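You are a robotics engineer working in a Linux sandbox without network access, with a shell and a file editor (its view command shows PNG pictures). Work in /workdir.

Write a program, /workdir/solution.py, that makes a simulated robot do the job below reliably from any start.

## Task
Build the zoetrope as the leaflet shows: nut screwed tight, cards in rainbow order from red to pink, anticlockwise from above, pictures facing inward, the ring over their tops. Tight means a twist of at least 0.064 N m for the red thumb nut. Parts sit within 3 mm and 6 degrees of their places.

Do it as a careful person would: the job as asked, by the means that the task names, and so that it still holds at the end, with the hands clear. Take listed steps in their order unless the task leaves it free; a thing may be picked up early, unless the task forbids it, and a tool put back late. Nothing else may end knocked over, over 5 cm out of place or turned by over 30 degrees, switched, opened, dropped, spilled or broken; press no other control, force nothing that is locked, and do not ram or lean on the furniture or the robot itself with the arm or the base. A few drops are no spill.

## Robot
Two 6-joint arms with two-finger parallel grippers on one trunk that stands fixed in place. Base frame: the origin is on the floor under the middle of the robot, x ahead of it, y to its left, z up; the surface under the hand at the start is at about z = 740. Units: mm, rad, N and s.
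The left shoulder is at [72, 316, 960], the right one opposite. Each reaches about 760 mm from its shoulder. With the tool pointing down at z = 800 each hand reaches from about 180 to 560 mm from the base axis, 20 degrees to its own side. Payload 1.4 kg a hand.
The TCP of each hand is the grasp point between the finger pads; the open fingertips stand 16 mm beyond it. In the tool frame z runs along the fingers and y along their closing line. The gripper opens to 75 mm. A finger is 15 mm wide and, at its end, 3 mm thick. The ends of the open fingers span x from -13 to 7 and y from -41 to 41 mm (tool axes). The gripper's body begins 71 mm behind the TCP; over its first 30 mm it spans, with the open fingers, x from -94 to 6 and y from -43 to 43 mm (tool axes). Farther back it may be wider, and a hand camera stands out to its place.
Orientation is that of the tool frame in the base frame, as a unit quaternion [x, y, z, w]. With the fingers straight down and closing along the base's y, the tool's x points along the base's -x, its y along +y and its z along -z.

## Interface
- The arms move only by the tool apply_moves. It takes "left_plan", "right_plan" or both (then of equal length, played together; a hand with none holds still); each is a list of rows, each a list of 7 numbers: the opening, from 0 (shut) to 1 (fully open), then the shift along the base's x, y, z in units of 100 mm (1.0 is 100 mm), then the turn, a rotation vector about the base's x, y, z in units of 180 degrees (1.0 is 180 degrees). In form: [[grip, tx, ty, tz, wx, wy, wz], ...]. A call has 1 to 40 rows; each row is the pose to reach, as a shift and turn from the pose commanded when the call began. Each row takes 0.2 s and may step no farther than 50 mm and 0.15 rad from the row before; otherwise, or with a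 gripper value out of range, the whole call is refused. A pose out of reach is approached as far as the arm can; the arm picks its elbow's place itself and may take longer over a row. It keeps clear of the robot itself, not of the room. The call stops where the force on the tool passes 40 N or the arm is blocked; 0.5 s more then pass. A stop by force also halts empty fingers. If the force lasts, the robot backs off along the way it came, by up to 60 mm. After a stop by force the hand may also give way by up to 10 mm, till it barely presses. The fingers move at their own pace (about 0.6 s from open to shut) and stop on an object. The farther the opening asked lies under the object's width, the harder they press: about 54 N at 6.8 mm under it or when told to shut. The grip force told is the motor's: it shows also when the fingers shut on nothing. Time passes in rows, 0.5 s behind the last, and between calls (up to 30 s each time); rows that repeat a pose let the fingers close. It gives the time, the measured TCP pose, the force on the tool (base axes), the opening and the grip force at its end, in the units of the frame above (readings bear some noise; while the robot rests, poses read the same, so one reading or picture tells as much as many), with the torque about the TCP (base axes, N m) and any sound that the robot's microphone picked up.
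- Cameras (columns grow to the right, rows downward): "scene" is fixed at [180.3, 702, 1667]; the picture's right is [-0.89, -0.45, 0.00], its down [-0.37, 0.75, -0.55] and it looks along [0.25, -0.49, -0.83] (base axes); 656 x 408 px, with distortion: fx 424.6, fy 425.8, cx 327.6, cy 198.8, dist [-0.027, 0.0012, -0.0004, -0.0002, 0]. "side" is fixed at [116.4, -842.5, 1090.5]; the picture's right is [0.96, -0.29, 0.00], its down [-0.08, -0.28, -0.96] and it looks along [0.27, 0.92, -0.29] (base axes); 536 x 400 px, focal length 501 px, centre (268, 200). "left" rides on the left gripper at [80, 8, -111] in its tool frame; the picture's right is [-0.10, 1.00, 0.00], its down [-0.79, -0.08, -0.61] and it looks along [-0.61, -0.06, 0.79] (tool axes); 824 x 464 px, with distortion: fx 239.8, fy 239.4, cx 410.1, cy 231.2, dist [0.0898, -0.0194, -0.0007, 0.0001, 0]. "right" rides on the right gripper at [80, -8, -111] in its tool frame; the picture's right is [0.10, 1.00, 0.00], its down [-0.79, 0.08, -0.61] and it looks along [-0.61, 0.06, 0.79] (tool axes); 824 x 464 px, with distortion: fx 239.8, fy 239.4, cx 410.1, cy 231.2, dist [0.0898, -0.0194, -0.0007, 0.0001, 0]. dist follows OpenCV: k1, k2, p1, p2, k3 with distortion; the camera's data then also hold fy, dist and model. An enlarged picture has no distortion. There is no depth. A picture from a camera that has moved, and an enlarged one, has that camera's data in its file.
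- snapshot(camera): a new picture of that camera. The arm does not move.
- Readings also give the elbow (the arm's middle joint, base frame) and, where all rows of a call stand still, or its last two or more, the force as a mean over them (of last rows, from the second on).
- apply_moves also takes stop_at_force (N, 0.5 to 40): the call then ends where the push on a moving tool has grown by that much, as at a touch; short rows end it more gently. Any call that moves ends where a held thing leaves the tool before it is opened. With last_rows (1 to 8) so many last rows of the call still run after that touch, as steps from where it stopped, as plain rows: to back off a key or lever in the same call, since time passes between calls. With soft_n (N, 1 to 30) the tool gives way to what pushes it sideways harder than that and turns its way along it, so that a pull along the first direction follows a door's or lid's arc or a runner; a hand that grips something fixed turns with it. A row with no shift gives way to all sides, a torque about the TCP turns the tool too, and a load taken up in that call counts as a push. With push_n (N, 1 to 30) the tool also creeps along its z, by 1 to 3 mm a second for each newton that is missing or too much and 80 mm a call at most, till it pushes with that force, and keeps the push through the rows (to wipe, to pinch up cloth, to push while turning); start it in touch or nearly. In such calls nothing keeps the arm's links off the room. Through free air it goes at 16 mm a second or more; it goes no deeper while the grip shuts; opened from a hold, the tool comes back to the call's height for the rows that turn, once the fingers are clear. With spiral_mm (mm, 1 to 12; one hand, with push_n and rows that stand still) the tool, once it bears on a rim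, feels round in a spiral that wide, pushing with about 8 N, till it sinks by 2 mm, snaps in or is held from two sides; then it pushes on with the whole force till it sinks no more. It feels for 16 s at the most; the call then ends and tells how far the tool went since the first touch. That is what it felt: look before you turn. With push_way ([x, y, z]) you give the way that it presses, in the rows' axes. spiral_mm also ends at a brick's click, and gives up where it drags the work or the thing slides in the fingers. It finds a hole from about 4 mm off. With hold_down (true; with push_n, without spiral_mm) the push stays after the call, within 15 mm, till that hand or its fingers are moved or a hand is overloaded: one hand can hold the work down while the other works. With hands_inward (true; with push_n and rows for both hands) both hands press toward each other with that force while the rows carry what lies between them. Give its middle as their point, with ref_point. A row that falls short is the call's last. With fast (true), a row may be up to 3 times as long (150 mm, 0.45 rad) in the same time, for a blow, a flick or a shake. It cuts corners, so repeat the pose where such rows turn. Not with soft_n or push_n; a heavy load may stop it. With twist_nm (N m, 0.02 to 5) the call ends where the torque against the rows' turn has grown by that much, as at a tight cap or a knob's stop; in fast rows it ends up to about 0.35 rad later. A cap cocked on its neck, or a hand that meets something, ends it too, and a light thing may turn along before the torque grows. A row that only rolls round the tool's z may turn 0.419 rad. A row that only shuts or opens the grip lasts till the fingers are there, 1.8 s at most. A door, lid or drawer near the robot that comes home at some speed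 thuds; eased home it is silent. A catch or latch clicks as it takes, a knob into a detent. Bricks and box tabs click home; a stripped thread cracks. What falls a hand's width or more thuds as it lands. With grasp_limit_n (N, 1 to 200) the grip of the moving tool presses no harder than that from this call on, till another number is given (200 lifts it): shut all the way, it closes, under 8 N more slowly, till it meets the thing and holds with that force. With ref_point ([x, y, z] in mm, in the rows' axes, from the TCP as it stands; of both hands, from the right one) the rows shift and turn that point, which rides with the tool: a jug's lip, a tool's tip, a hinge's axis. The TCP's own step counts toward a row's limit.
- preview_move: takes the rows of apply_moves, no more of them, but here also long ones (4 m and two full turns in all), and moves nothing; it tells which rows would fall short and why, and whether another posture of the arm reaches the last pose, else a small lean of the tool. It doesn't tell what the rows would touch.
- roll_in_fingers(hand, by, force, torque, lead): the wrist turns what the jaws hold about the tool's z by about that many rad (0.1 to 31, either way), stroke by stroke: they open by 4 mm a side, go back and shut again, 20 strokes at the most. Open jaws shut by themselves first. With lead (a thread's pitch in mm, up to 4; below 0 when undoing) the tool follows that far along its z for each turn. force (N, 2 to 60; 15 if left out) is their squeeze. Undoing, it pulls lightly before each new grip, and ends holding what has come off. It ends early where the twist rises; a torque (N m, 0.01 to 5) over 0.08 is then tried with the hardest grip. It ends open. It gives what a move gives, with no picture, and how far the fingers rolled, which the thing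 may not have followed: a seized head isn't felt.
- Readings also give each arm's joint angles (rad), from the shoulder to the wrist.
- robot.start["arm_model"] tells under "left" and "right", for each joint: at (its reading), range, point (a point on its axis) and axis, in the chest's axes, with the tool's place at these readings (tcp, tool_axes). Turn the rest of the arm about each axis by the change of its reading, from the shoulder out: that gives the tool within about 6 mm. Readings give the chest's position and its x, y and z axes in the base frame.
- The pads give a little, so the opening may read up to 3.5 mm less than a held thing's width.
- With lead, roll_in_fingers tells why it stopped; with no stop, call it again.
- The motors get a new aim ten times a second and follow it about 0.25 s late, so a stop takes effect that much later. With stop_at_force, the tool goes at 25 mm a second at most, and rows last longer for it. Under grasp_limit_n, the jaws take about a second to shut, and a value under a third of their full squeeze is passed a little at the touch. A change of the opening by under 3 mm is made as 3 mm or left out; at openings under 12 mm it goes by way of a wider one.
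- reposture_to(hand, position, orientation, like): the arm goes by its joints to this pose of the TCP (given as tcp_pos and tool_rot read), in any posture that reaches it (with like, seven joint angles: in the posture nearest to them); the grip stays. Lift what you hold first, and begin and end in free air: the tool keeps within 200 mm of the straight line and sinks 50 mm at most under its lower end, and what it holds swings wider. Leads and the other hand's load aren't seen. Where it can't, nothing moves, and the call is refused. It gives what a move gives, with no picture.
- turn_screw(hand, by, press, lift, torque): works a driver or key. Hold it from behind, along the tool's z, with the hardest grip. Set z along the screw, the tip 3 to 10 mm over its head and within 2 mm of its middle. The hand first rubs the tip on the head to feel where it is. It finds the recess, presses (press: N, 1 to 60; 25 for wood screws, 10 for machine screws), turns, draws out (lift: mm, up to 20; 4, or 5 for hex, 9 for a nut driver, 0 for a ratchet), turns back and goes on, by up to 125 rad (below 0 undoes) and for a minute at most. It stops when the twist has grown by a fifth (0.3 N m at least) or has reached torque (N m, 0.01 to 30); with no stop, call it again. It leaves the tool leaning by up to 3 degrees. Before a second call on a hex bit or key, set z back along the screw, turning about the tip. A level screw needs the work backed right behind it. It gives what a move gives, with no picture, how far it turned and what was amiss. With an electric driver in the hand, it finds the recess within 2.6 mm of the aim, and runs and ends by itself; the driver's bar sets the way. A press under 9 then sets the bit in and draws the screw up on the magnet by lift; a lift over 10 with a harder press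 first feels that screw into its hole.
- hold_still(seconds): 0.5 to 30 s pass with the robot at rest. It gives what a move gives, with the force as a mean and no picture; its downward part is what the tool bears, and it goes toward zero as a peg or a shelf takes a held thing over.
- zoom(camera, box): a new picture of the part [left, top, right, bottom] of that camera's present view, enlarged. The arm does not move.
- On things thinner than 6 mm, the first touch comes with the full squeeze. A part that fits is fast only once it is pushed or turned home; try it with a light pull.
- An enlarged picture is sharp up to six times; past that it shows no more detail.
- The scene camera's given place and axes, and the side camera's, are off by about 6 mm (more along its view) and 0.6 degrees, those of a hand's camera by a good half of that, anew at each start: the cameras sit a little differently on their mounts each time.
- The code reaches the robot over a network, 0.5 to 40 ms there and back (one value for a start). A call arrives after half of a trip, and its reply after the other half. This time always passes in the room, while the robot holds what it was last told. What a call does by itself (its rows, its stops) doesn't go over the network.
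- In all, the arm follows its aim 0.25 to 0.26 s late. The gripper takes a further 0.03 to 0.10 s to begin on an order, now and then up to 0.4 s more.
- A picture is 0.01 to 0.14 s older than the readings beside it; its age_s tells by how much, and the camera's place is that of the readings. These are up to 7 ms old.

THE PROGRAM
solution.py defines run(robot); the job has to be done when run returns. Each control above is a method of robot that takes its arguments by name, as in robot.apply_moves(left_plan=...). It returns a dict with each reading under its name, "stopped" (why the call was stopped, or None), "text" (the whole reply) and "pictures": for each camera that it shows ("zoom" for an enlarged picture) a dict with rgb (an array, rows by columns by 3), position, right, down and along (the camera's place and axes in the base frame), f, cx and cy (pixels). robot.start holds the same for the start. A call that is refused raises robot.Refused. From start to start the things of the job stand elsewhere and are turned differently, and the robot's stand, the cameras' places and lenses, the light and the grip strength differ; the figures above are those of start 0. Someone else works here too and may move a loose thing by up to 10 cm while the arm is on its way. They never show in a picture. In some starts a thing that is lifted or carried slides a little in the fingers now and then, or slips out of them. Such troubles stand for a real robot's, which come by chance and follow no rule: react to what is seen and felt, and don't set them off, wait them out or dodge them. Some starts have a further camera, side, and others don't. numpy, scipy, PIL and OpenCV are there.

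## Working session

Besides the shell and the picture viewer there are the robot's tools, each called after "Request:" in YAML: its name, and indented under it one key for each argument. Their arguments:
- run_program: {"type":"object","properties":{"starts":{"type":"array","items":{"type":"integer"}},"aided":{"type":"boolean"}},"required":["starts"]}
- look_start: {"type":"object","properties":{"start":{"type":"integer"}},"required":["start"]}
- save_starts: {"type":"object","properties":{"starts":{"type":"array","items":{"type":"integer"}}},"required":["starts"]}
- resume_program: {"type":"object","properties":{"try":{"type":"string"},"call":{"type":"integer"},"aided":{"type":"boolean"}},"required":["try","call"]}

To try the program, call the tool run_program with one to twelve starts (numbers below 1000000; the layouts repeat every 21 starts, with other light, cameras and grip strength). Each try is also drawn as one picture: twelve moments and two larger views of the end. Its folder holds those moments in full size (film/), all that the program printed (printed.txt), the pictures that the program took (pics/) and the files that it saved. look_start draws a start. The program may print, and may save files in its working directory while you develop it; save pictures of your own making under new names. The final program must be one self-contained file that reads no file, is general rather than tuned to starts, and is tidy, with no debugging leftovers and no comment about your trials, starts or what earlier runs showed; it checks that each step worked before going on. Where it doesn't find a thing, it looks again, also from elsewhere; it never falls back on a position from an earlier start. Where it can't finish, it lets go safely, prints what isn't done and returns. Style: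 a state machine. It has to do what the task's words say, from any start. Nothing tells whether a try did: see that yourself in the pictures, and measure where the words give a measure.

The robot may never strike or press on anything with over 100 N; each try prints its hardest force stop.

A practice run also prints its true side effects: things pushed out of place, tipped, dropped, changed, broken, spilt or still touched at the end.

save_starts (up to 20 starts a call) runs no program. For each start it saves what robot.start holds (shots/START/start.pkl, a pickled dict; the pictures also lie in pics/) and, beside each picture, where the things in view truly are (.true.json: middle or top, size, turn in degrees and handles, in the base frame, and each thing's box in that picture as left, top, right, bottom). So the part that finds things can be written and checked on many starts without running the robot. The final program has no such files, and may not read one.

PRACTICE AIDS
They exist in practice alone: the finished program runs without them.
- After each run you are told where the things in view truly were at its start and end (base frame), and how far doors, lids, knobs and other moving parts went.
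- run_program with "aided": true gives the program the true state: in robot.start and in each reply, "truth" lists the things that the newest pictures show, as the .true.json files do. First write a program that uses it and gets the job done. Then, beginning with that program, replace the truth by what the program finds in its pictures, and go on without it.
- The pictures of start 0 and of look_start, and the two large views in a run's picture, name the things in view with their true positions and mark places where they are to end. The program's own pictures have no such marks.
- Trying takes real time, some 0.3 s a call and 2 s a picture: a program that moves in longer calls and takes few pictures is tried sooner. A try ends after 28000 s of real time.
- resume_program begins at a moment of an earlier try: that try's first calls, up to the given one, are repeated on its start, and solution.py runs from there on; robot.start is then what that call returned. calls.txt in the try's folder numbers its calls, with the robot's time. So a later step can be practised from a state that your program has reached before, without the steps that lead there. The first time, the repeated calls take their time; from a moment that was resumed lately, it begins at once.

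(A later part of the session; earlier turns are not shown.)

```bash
        return next((arm for arm in self.hands.arms if arm.load is thing), None)

    def look_at_stack(self, arm):
        if not self.hands.look(arm, self.anchor):
            if not self.hands.find_in(arm.snapshot(), self.anchor):
                self.hands.find_again(self.anchor)
            raise Trouble("the stand was not where it had been")

    # -- making room and bringing things within reach

    def choose_site(self):
        """A place for the stand that both arms reach and that few things are near."""
        left, right = self.hands.arms
        racks = np.vstack([rack.surface for rack in self.hands.named("rack")])
        parts = [thing for thing in self.hands.things if thing.name in MOUNTING_TILTS]

        def cost(place):
            room = np.linalg.norm(racks[:, :2] - place[:2], axis=1).min()
            gaps = [apart(place, thing.place) - thing.kind.outer for thing in parts]
            return (10 * max(0, left.distance(place) - 425) + 10 * max(0, right.distance(place) - 500)
                    + 10 * max(0, 105 - room) + max(0, 150 - room) + sum(60 * (gap < 80) + 25 * (gap < 120) for gap in gaps)
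                    + 0.2 * left.distance(place))

        return min(box_corners(range(375, 460, 5), range(-20, 160, 5), (TABLE,)), key=cost)

    def outlook(self, thing):
        """Obstacles round a part at the time when it is mounted, and those apart from the stack."""
        stand, beside = self.part("stand"), self.hands.obstacles([thing, *self.stack])
        middle = self.site if apart(stand.place, self.site) > 40 and len(self.stack) == 1 else stand.place
        shapes = [stand.kind.surface]
        if thing.name != "turntable" and not (len(self.stack) == 1 and thing is self.loose("collar")[0]):
            shapes.append(KINDS["turntable"].surface + TURNTABLE_SEAT * UP)
        if thing.name == "ring":
            shapes.append(lathe((72, 70), (72, CARD_TOP)))
        return np.vstack([beside, np.vstack(shapes) + middle]), beside, middle

    def mounting(self, thing, pose):
        """An arm and a hold that mount a part which lies at a pose, or None."""
        around, beside, middle = self.outlook(thing)
        if not self.hands.free(thing, pose, around, 10):
            return None
        seat, lift = (CARD_TOP - 10, 28) if thing.name == "ring" else (UPPER_COLLAR_SEAT, 36)
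        arms = self.hands.nearest_arms(pose[:3, 3])
        if thing.name == "nut":
            arms = [arm for arm in arms if arm.distance(middle) < 440]
        return arms and self.hands.transfer(thing, pose, middle + seat * UP, lift, MOUNTING_TILTS[thing.name], around,
                                            beside, arms) or None

    def prepare(self, thing):
        """Brings a part to where it can be taken for mounting. Returns the arm and the hold for that."""
        for _ in range(4):
            way = self.mounting(thing, level(thing.pose))
            if way:
                return way
            self.bring(thing)
        raise Trouble(f"the {thing.label} cannot be made ready")

    def bring(self, thing):
        """Carries a part to a better place, or drags it nearer if no hand can take it."""
        hands, around = self.hands, self.hands.obstacles([thing])
        if not self.within_grasp(thing, level(thing.pose), around):
            return self.draw_near(thing, around)
        outlook = self.outlook(thing)[0]
        spots = [place for place in box_corners(range(280, 600, 15), range(-420, 320, 15), (TABLE,))
                 if place[0] - thing.kind.outer > 315 and hands.free(thing, frame(place), outlook, 30)
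                 and hands.free(thing, frame(place), around, 25) and apart(place, thing.place) > 15]
        for place in sorted(spots, key=lambda place: apart(place, thing.place)):
            outward = (place - hands.nearest_arms(place)[0].base) * (0.04, 0.04, 0)
            if self.mounting(thing, frame(place + outward)) and self.mounting(thing, frame(place)):
                way = hands.transfer(thing, level(thing.pose), place, 20, ALL_TILTS, around, around)
                if way:
                    hands.pick(way[0], thing, way[1])
                    return hands.put(way[0], place)
        raise Trouble(f"there is no better place for the {thing.label}")

    def within_grasp(self, thing, pose, around):
        return any(any(True for _ in self.hands.holds(arm, thing, pose, ALL_TILTS, around)) for arm in self.hands.arms)

    def draw_near(self, thing, around):
        """Drags a part by the shortest way to where a hand can take it."""
        pose = level(thing.pose)
        homeward = self.hands.nearest_arms(thing.place)[0].bearing(thing.place) + math.pi
        for length, aside in itertools.product(range(30, 150, 20), (0, 30, -30, 60, -60, 100, -100, 140, -140, 180)):
            shift = turn((0, 0, homeward + aside * DEG)) @ (length, 0, 0)
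            if self.within_grasp(thing, shifted(pose, 0.6 * shift), around) and self.hands.drag_way(thing, pose, shift, around):
                return self.hands.drag(thing, shift)
        raise Trouble(f"the {thing.label} is out of reach")

    def fetch(self, thing):
        """Gets a part into a hand for mounting, and returns that arm."""
        if not self.holder(thing):
            arm, hold = self.prepare(thing)
            self.hands.pick(arm, thing, hold)
        return self.holder(thing)

    def set_aside(self, keep=None):
        """Sets down whatever a hand holds but `keep`, at the nearest free place."""
        for arm in self.hands.arms:
            if arm.load and arm.load is not keep:
                thing, around = arm.load, self.hands.obstacles()
                spots = box_corners(range(280, 600, 15), range(-420, 320, 15), (TABLE,))
                for place in sorted(spots, key=lambda place: apart(place, arm.pose[:3, 3])):
                    if (place[0] - thing.kind.outer > 315 and self.hands.free(thing, frame(place), around, 25)
                            and self.hands.setting(arm, thing, arm.hold, place, 20, around) is not None):
                        self.hands.put(arm, place)
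                        break

    # -- states up to the nut

    def survey(self):
        self.hands.survey((0, 7, -7, 4, -4, 10)[self.troubles] * DEG)
        self.homes = [(rack, rack.place.copy()) for rack in self.hands.named("rack")]
        return "place_stand"

    def place_stand(self):
        hands, stand = self.hands, self.part("stand")
        self.set_aside(stand)
        if not self.holder(stand):
            self.site = self.choose_site()
            for thing in [thing for thing in hands.things if thing.name in MOUNTING_TILTS]:
                if apart(thing.place, self.site) < thing.kind.outer + stand.kind.outer + 16:
                    self.bring(thing)
            around = hands.obstacles([stand])
            if not self.within_grasp(stand, level(stand.pose), around):
                self.draw_near(stand, around)
            way = hands.transfer(stand, level(stand.pose), self.site, 20, ALL_TILTS, around, around)
            if not way:
                raise Trouble("no hand can carry the stand")
            hands.pick(way[0], stand, way[1])
        hands.put(self.holder(stand), self.site)
        if apart(stand.place, self.site) > 15:
            raise Trouble("the stand is not at its site")
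        return "mount_lower_collar"

    def mount_lower_collar(self):
        self.slide_on(self.loose("collar")[0], LOWER_COLLAR_SEAT)
        return "make_room"

    def make_room(self):
        """Parts that the turntable would overhang are moved before it goes on."""
        self.set_aside()
        for name in ("collar", "nut", "ring"):
            self.prepare(self.loose(name)[0])
        return "mount_turntable"

    def mount_turntable(self):
        self.slide_on(self.part("turntable"), TURNTABLE_SEAT)
        return "mount_upper_collar"

    def mount_upper_collar(self):
        self.slide_on(self.loose("collar")[0], UPPER_COLLAR_SEAT)
        return "start_nut"

    def hover(self, arm, yaw, height, offset=(0, 0)):
        """Centres the load over the spindle at a height, by looks at both."""
        for _ in range(4):
            self.hands.look_at_load(arm)
            self.look_at_stack(arm)
            pose = upright(*(self.axis(height) + (*offset, 0)), yaw)
            miss = difference(arm.pose @ arm.hold, pose)
            if math.hypot(*miss[:2]) < 0.5 and abs(miss[2]) < 2:
                break
            arm.settle(pose @ inverse(arm.hold), 0.5)

    def slide_on(self, thing, seat):
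        """Puts a collar or the turntable on the spindle and lets it down to its seat."""
        hands = self.hands
        self.set_aside(thing)
        arm = self.fetch(thing)
        pose = hands.setting(arm, thing, arm.hold, self.axis(seat), SPINDLE_TIP + 13 - seat, hands.obstacles(self.stack))
        if pose is None:
            self.set_aside()
            raise Trouble(f"the {thing.label} does not reach the spindle as it is held")
        hands.travel(arm, raised(pose, SPINDLE_TIP + 13 - seat) @ inverse(arm.hold))
        for offset in SEARCH:
            self.hover(arm, heading(pose[:3, 0]), SPINDLE_TIP + 5, offset)
            arm.way_out = raised(arm.aimed, 5)
            if self.let_down(arm, seat + 3):
                break
            arm.move(arm.way_out, 6.0)
        else:
            raise Trouble(f"the {thing.label} does not go onto the spindle")
        hands.release(arm)
        thing.join(self.part("stand"), frame(seat * UP))
        if not self.is_seated(arm, thing):
            raise Trouble(f"the {thing.label} is not on its seat")

    def let_down(self, arm, height):
        """Lowers the load along the spindle in growing steps. Tells whether nothing held it up."""
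        free = arm.held_up
        for step in (12, 6, 12, 25, 25, 25):
            rest = (arm.pose @ arm.hold)[2, 3] - self.axis(height)[2]
            if rest > 1.5:
                arm.move_by(-min(step, rest) * UP, 4.0 if step < 20 else 8.0)
            if arm.held_up - free > 4.5:
                return rest - min(step, rest) + arm.held_up - free < 5
        return True

    def is_seated(self, arm, thing):
        """Whether a part on the spindle is seen at the height where it belongs."""
        self.look_at_stack(arm)
        if thing is self.anchor:
            return abs(self.axis(0)[2] - TABLE) < 5
        fit = Fit(self.hands.close_up(arm, thing), thing.pose, thing.kind.outlines, (0.5, 0.5, 5, 0.002, 0.002, 1e-4), 4)
        return fit.share > 0.35 and abs(fit.step[2]) < 4

    # -- the nut

    def nut_height(self, arm):
        """Height of the nut on the spindle over the table."""
        nut, stand = self.part("nut"), self.part("stand")
        self.look_at_stack(arm)
        fit = Fit(self.hands.close_up(arm, nut), nut.pose, nut_outlines, (0.3, 0.3, 6, 0.002, 0.002, 1e-4), 5, 0.006)
        if fit.share < 0.35:
            raise Trouble("the nut is not seen on the spindle")
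        height = carry(inverse(stand.pose), fit.pose[:3, 3])[2]
        nut.join(stand, frame(height * UP))
        return height

    def start_nut(self):
        """Presses the nut on the spindle's tip and turns it until the thread takes."""
        hands, nut = self.hands, self.part("nut")
        self.set_aside(nut)
        arm = self.fetch(nut)
        yaw = arm.bearing(self.axis(0)) - heading(-inverse(arm.hold)[:3, 0])
        hands.travel(arm, upright(*self.axis(SPINDLE_TIP + 13), yaw + 60 * DEG) @ inverse(arm.hold))
        for offset in SEARCH:
            self.hover(arm, yaw + 60 * DEG, SPINDLE_TIP + 3, offset)
            arm.way_out = raised(arm.aimed, 6)
            arm.move_by((self.axis(SPINDLE_TIP - 7) - (arm.pose @ arm.hold)[:3, 3])[2] * UP, 2.5)
            lead = (arm.aimed @ arm.hold)[:3, 3]
            arm.swivel(upright(*lead, yaw), arm.hold, 60 * DEG, -STROKE, 0.11)
            hands.look_at_load(arm)
            self.look_at_stack(arm)
            seen = carry(inverse(self.part("stand").pose), (arm.pose @ arm.hold)[:3, 3])
            if seen[2] < SPINDLE_TIP - 2.8 and math.hypot(*seen[:2]) < 2:
                arm.load, self.screwing_arm = None, arm
                nut.join(self.part("stand"), frame(seen[2] * UP))
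                return "tighten_nut"
            arm.move_by(12 * UP, 4.0)
        raise Trouble("the nut does not take the thread")

    def stroke(self, arm, angle):
        """Takes a new grip on the nut and turns it clockwise. Tells whether the twist stopped it."""
        nut = self.part("nut")
        axis = upright(*nut.place, arm.bearing(nut.place))
        hold = inverse(pinch(nut.kind.floor * UP, 0, 0))
        arm.way_out = backed(arm.pose, nut)
        arm.set_grip(nut.kind.width + 10)
        now = wrap(heading(-arm.aimed[:3, 0]) - arm.bearing(nut.place))
        arm.swivel(axis, hold, now, STROKE, 0.4, fast=True)
        arm.set_grip(0, grasp_limit_n=15)
        self.hands.check_width(arm, nut)
        twist = {"twist_nm": 0.15} if angle > STROKE else {}
        stopped = arm.swivel(raised(axis, -3.5), hold, STROKE, STROKE - angle, 0.12, **twist)
        arm.way_out = backed(arm.pose, nut)
        arm.set_grip(nut.kind.width + 10)
        return stopped

    def tighten_nut(self):
        """Screws the nut down until it turns the whole stand on the table, which takes twice the twist asked for."""
        arm, turntable, proving = self.screwing_arm, self.part("turntable"), False
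        if self.troubles:
            nut = self.part("nut")
            grasp = pinch(nut.place + nut.kind.floor * UP, arm.bearing(nut.place), 0)
            self.hands.travel(arm, backed(grasp, nut), span(nut))
            self.nut_height(arm)
            arm.move(pinch(nut.place + nut.kind.floor * UP, arm.bearing(nut.place), 0))
        for _ in range(24):
            yaw = heading(turntable.pose[:3, 0])
            stopped = self.stroke(arm, 24 * DEG if proving else 2 * STROKE)
            height = self.nut_height(arm)
            followed = wrap(yaw - heading(turntable.pose[:3, 0]) - 15 * DEG, 45 * DEG) + 15 * DEG
            if proving and followed > 8 * DEG and height < NUT_SEAT + 2:
                arm.move(arm.way_out)
                return "insert_card"
            proving = not proving and height < NUT_SEAT + 2 and (stopped or abs(followed) > 3 * DEG or height < NUT_SEAT)
        raise Trouble("the nut does not come tight")

    # -- the cards

    def waiting_cards(self):
        cards = {card.colour: card for card in self.hands.named("card")}
        return [cards[colour] for colour in CARD_ORDER if cards[colour] not in self.stack]

    def mouth(self, card, spin=0.0):
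        """The pose of the slot that a card belongs in, with the turntable turned on by an angle."""
        index = self.first_slot + list(RAINBOW).index(card.colour)
        return self.part("turntable").pose @ upright(0, 0, 0, spin) @ slot_pose(index)

    @staticmethod
    def card_tool(mouth, hold, along, across, height, dip):
        """The tool pose that has the card's corner on the camera's side at a place in a slot, and lowest by `dip`."""
        corner = math.copysign(CARD_SIZE[0] / 2, hold[0, 0])
        place = (corner - math.copysign(along, corner), across, height)
        return mouth @ frame(place, turn((0, math.copysign(dip, corner), 0))) @ frame((-corner, 0, 0)) @ inverse(hold)

    def serves(self, arm, hold, mouth):
        """Whether the arm can bring a card, held in this way, into a slot."""
        poses = [self.card_tool(mouth, hold, 2.5, across, 16, 6 * DEG) for across in (-35, 0)]
        return self.hands.workable(arm, poses + [self.card_tool(mouth, hold, 0, 0, -SLOT_DEPTH, 0)], 14,
                                   self.hands.obstacles(self.stack))

    def card_holds(self, card, shift=(0, 0, 0), skip=()):
        """The ways in which a card can be held, with its rack shifted."""
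        arm = self.holder(card)
        if arm:
            return [(arm, arm.hold)]
        arm, mates = self.hands.nearest_arms(card.place)[0], [t for t in card.group if t is not card]
        around = np.vstack([self.hands.obstacles([*card.group, *skip])] + [t.surface + shift for t in mates])
        return [(arm, hold) for hold in self.hands.holds(arm, card, shifted(level(card.pose), shift), CARD_TILTS, around)]

    def served_in_a_row(self, holds, spin):
        """How many of the waiting cards can go in one after the other with the turntable turned by an angle."""
        count = 0
        for card, ways in zip(self.waiting_cards(), holds):
            if not any(self.serves(arm, hold, self.mouth(card, spin)) for arm, hold in ways):
                break
            count += 1
        return count

    def insert_card(self):
        hands, card = self.hands, self.waiting_cards()[0]
        holds = [self.card_holds(waiting) for waiting in self.waiting_cards()[:4]]
        if not holds[0]:
            return "draw_rack"
        if len(self.waiting_cards()) == len(RAINBOW):
            self.first_slot = 0
            self.first_slot = max(range(8), key=lambda index: self.served_in_a_row(holds, index * math.pi / 4))
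        way = next((way for way in holds[0] if self.serves(*way, self.mouth(card))), None)
        if way is None and not self.holder(card):
            return "spin_turntable"
        arm, hold = way or holds[0][0]
        if not arm.load:
            hands.pick(arm, card, hold)
        hands.travel(arm, self.card_tool(self.mouth(card), arm.hold, 2.5, -35, 16, 6 * DEG))
        self.look_at_stack(arm)
        hands.look_at_load(arm)
        arm.way_out = self.card_tool(self.mouth(card), arm.hold, 2.5, 0, 14, 6 * DEG)
        arm.steer(arm.way_out)
        for offset in (0, 0, 0.7, -0.7, 1.4, -1.4):
            if self.enter_slot(arm, card, offset):
                break
            arm.move(arm.way_out, 5.0)
        else:
            raise Trouble(f"the {card.label} does not go into its slot")
        arm.move(self.card_tool(self.mouth(card), arm.hold, 0, 0, -SLOT_DEPTH - 5, 0), 3.0)
        arm.move_by(4 * UP)
        hands.release(arm)
        turntable = self.part("turntable")
        card.join(turntable, inverse(turntable.pose) @ self.mouth(card) @ frame(-SLOT_DEPTH * UP))
        self.check_card(arm, card)
        return "insert_card" if self.waiting_cards() else "return_racks"

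    def enter_slot(self, arm, card, offset):
        """Dips a corner of the held card into its slot, then stands the card up. Tells whether it is in."""
        def corner():
            near = math.copysign(CARD_SIZE[0] / 2, arm.hold[0, 0])
            return carry(inverse(self.mouth(card)) @ arm.pose @ arm.hold, (near, 0, 0))

        for _ in range(4):
            arm.steer(self.card_tool(self.mouth(card), arm.hold, 2.5, offset, 3.5, 6 * DEG))
            self.hands.look_at_load(arm)
            self.look_at_stack(arm)
            if abs(corner()[1] - offset) < 0.4 and abs(CARD_SIZE[0] / 2 - abs(corner()[0]) - 2.5) < 1.5:
                break
        arm.move_by(-(corner()[2] + 5.5) * UP, 2.0)
        arm.move(self.card_tool(self.mouth(card), arm.hold, -1.5, 0, -5.5, 6 * DEG), 1.5)
        arm.move(self.card_tool(self.mouth(card), arm.hold, -1, 0, -9, 0), 2.0)
        self.look_at_stack(arm)
        return corner()[2] < -4.5 and abs(corner()[1]) < 2

    def check_card(self, arm, card):
        """Sees that a card stands at the bottom of its slot."""
        self.look_at_stack(arm)
        place = card.pose
        there = self.hands.look_at_card(arm, card, (0.5, 0.5, 4, 0.03, 0.005, 0.01))
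        height, card.pose = card.place[2] - place[2, 3], place
        if not there or height > 3:
            raise Trouble(f"the {card.label} does not stand in its slot")

    def spin_turntable(self):
        """Turns the turntable by a standing card so that the next slots come within reach."""
        hands, turntable = self.hands, self.part("turntable")
        holds = [self.card_holds(card) for card in self.waiting_cards()[:4]]
        spins = [(self.served_in_a_row(holds, spin), spin) for spin in np.arange(-180, 181, 15) * DEG]
        counts = [count for count, _ in spins]
        ranks = [(min(counts[max(0, i - 1):i + 2]) + count, -abs(spin), spin) for i, (count, spin) in enumerate(spins) if count]
        beside = hands.obstacles(self.stack)
        for share, (_, _, spin) in itertools.product((1, 0.5), sorted(ranks, reverse=True)):
            for card in [thing for thing in self.stack if thing.colour]:
                for arm, hold in self.card_holds(card):
                    axis_hold = hold @ inverse(card.pose) @ turntable.pose
                    arc = [turntable.pose @ upright(0, 0, 0, angle) @ inverse(axis_hold)
                           for angle in np.linspace(0, share * spin, 8)]
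                    if hands.workable(arm, arc + [backed(arc[-1], card)], 14, beside):
                        return self.spin_by(arm, card, hold, share * spin)
        raise Trouble("no card can turn the turntable")

    def spin_by(self, arm, card, hold, spin):
        turntable, seat = self.part("turntable"), inverse(self.part("turntable").pose) @ card.pose
        self.hands.travel(arm, backed(card.pose @ inverse(hold), card), span(card))
        self.look_at_stack(arm)
        self.hands.close_on(arm, card, hold, 20)
        card.pose = turntable.pose @ seat
        axis = level(turntable.pose)
        arm.way_out = None
        arm.swivel(axis, inverse(arm.aimed) @ axis, 0, spin, 0.07)
        turntable.move_to(turntable.pose @ upright(0, 0, 0, spin))
        arm.way_out = backed(arm.pose, card)
        arm.set_grip(span(card) - 4)
        arm.move(arm.way_out)
        self.check_card(arm, card)
        return "insert_card"

    def draw_rack(self):
        """Drags the next card's rack nearer until all its cards can be taken, after the other rack if that is in the way."""
        hands, card = self.hands, self.waiting_cards()[0]
        rack = next(thing for thing in card.group if thing.name == "rack")
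        other = next(thing for thing in hands.named("rack") if thing is not rack)
        homeward = hands.nearest_arms(rack.place)[0].bearing(rack.place) + math.pi
        shifts = [turn((0, 0, homeward + aside * DEG)) @ (length, 0, 0)
                  for length, aside in itertools.product(range(20, 240, 15), (0, 25, -25, 60, -60))]
        for shift in shifts:
            spare = shift * (1 - 12 / np.linalg.norm(shift))
            if not all(self.card_holds(mate, spare, other.group) for mate in rack.group if mate.colour):
                continue
            if hands.drag_way(rack, level(rack.pose), shift, hands.obstacles(rack.group)):
                hands.drag(rack, shift)
                return "insert_card"
            for length in range(25, 130, 20):
                aside = shift * length / np.linalg.norm(shift)
                around = np.vstack([hands.obstacles(rack.group + other.group)]
                                   + [thing.surface + aside * (1 - 12 / length) for thing in other.group])
                if (other.place[0] + aside[0] > 340 and hands.drag_way(rack, level(rack.pose), shift, around)
                        and hands.drag_way(other, level(other.pose), aside, hands.obstacles(other.group))):
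                    hands.drag(other, aside)
                    return "insert_card"
        raise Trouble(f"the {card.label} is out of reach")

    def return_racks(self):
        for rack, home in sorted(self.homes, key=lambda pair: -pair[1][0]):
            for _ in range(3):
                if apart(rack.place, home) > 25:
                    self.hands.drag(rack, (home - rack.place) * (1, 1, 0) * (1 - 8 / apart(rack.place, home)))
            if apart(rack.place, home) > 40:
                raise Trouble("a rack is not back in its place")
        return "fit_ring"

    # -- the ring

    def fit_ring(self):
        hands, ring = self.hands, self.part("ring")
        arm = self.fetch(ring)
        pose = hands.setting(arm, ring, arm.hold, self.axis(CARD_TOP - 10), 28, hands.obstacles(self.stack))
        if pose is None:
            self.set_aside()
            raise Trouble("the ring does not reach the cards as it is held")
        hands.travel(arm, raised(pose, 28) @ inverse(arm.hold))
        for offset in SEARCH:
            self.hover(arm, heading(pose[:3, 0]), CARD_TOP + 5, offset)
            arm.way_out = raised(arm.aimed, 5)
            arm.move_by(-18 * UP, 3.0)
            self.look_at_stack(arm)
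            hands.look_at_load(arm)
            if (arm.pose @ arm.hold)[2, 3] < self.axis(CARD_TOP - 3)[2]:
                break
            arm.move(arm.way_out, 6.0)
        else:
            raise Trouble("the ring does not go over the cards")
        hands.release(arm)
        return "clear_hands"

    def clear_hands(self):
        for arm in self.hands.arms:
            self.hands.park(arm)
        return "done"


def run(robot):
    Job(robot).run()
E
cat > dev/main.py <<'E'

# ---- development driver
import time as _time, sys as _sys
STOP_AT=None
def _instrument(robot):
    fi=Fit.__init__
    def fit(s,picture,guess,outlines,spread,reach,*a,**k):
        fi(s,picture,guess,outlines,spread,reach,*a,**k)
        who=_sys._getframe(1).f_code.co_name
        if who=='fit': who=_sys._getframe(2).f_code.co_name
        print('   [%d] fit %s %s step'%(robot.n,who,getattr(outlines,'__qualname__','').split('_')[0]),s.step[:3],s.step[3:]/DEG,'share %.2f'%s.share,'at',s.pose[:3,3])
    Fit.__init__=fit
    def trace(cls,name):
        f=getattr(cls,name)
        def g(s,*a,**k):
            d=lambda x: x.label if isinstance(x,Thing) else x.name if isinstance(x,Arm) else ('tilt%.0f'%(math.acos(min(1,-x[2,2]))/DEG) if x[2,2]<0 else 'pose') if isinstance(x,np.ndarray) and x.shape==(4,4) else str(np.round(x,2)) if not isinstance(x,np.ndarray) or x.size<4 else ''
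            print(' [%d t=%.0f] %s('%(robot.n,robot.t,name)+', '.join(d(x) for x in a)+')')
            r=f(s,*a,**k)
            if isinstance(r,(bool,np.bool_,float)):
                arm=[x for x in a if isinstance(x,Arm)]
                print('  [%d] %s ->'%(robot.n,name),np.round(r,2),'lag',difference(arm[0].aimed,arm[0].pose)[:3] if arm else '')
            return r
        setattr(cls,name,g)
    for n in('pick','put','drag','find_again'): trace(Hands,n)
    for n in('hover','let_down','is_seated','nut_height','stroke','enter_slot','spin_by','bring'): trace(Job,n)
def run(robot):
    robot=Recorder(robot,CHECKPOINT[0] if CHECKPOINT else 0)
    _instrument(robot)
    job=thaw(CHECKPOINT[1],robot) if CHECKPOINT else Job(robot)
    step=Job.step
    def wrapped(s):
        t=_time.process_time()
        try: step(s)
        except Trouble:
            print('!! TROUBLE at call',robot.n); raise
        checkpoint(robot,s,'next: %s (cpu %.0f)'%(s.state,_time.process_time()-t))
        if s.state=='place_stand':
            for x in s.hands.things: print('   ',x.label,x.place)
        if s.state==STOP_AT: s.state='done'
    Job.step=wrapped
    try: job.run()
    finally: robot.dump()
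E
python3 - <<'E'
p='/workdir/dev/rec.py'; s=open(p).read()
s=s.replace("if STRICT and 'passed its limit' in r['stopped']: s.dump(); raise RuntimeError('force stop')","pass")
s=s.replace("if k not in('image','reply','blind') and not callable(v)","if k not in('image','reply','blind','screens') and not callable(v)")
s=s.replace("extra=[l for l in r.get('text','').split('\\n') if name not in('zoom','snapshot') and not l.startswith(('left_','right_','t:','chest','stopped in row','stops so far','left joints allow','right joints allow'))]","extra=[l for l in r.get('text','').split('\\n') if name not in('zoom','snapshot') and not l.startswith(('left_','right_','t:','chest','stopped in row','stops so far','left joints allow','right joints allow'))]")
open(p,'w').write(s)
p='/workdir/dev/build.py'; s=open(p).read()
s=s.replace("if len(sys.argv)>2:","if len(sys.argv)>2 and sys.argv[2]!='-':")
s=s.replace("compile(s,","if len(sys.argv)>3: s+='STOP_AT=%r\\n'%sys.argv[3]\ncompile(s,")
open(p,'w').write(s)
p='/workdir/dev/off.py'; s=open(p).read()
s=s.replace("B=getattr(STATE,'bench',STATE)","B=getattr(STATE,'hands',STATE)")
open(p,'w').write(s)
E
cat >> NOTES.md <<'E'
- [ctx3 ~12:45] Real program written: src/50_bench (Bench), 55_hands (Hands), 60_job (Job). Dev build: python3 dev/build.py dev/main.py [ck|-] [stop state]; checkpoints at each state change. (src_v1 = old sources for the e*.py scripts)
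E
python3 dev/build.py dev/main.py; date
```

```text
2173 lines
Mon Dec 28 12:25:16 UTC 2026
```

```bash
cd /workdir && ls && wc -l src/*.py dev/rec.py dev/main.py
```

```text
dev
pics
runs
shots
solution.py
src
src_v1
start0
tmp
   115 src/00_head.py
   317 src/10_arm.py
   240 src/20_picture.py
   144 src/25_shapes.py
   123 src/30_chart.py
   137 src/40_calibration.py
   213 src/50_bench.py
   197 src/55_hands.py
   568 src/60_job.py
    60 dev/rec.py
    42 dev/main.py
  2156 total
```

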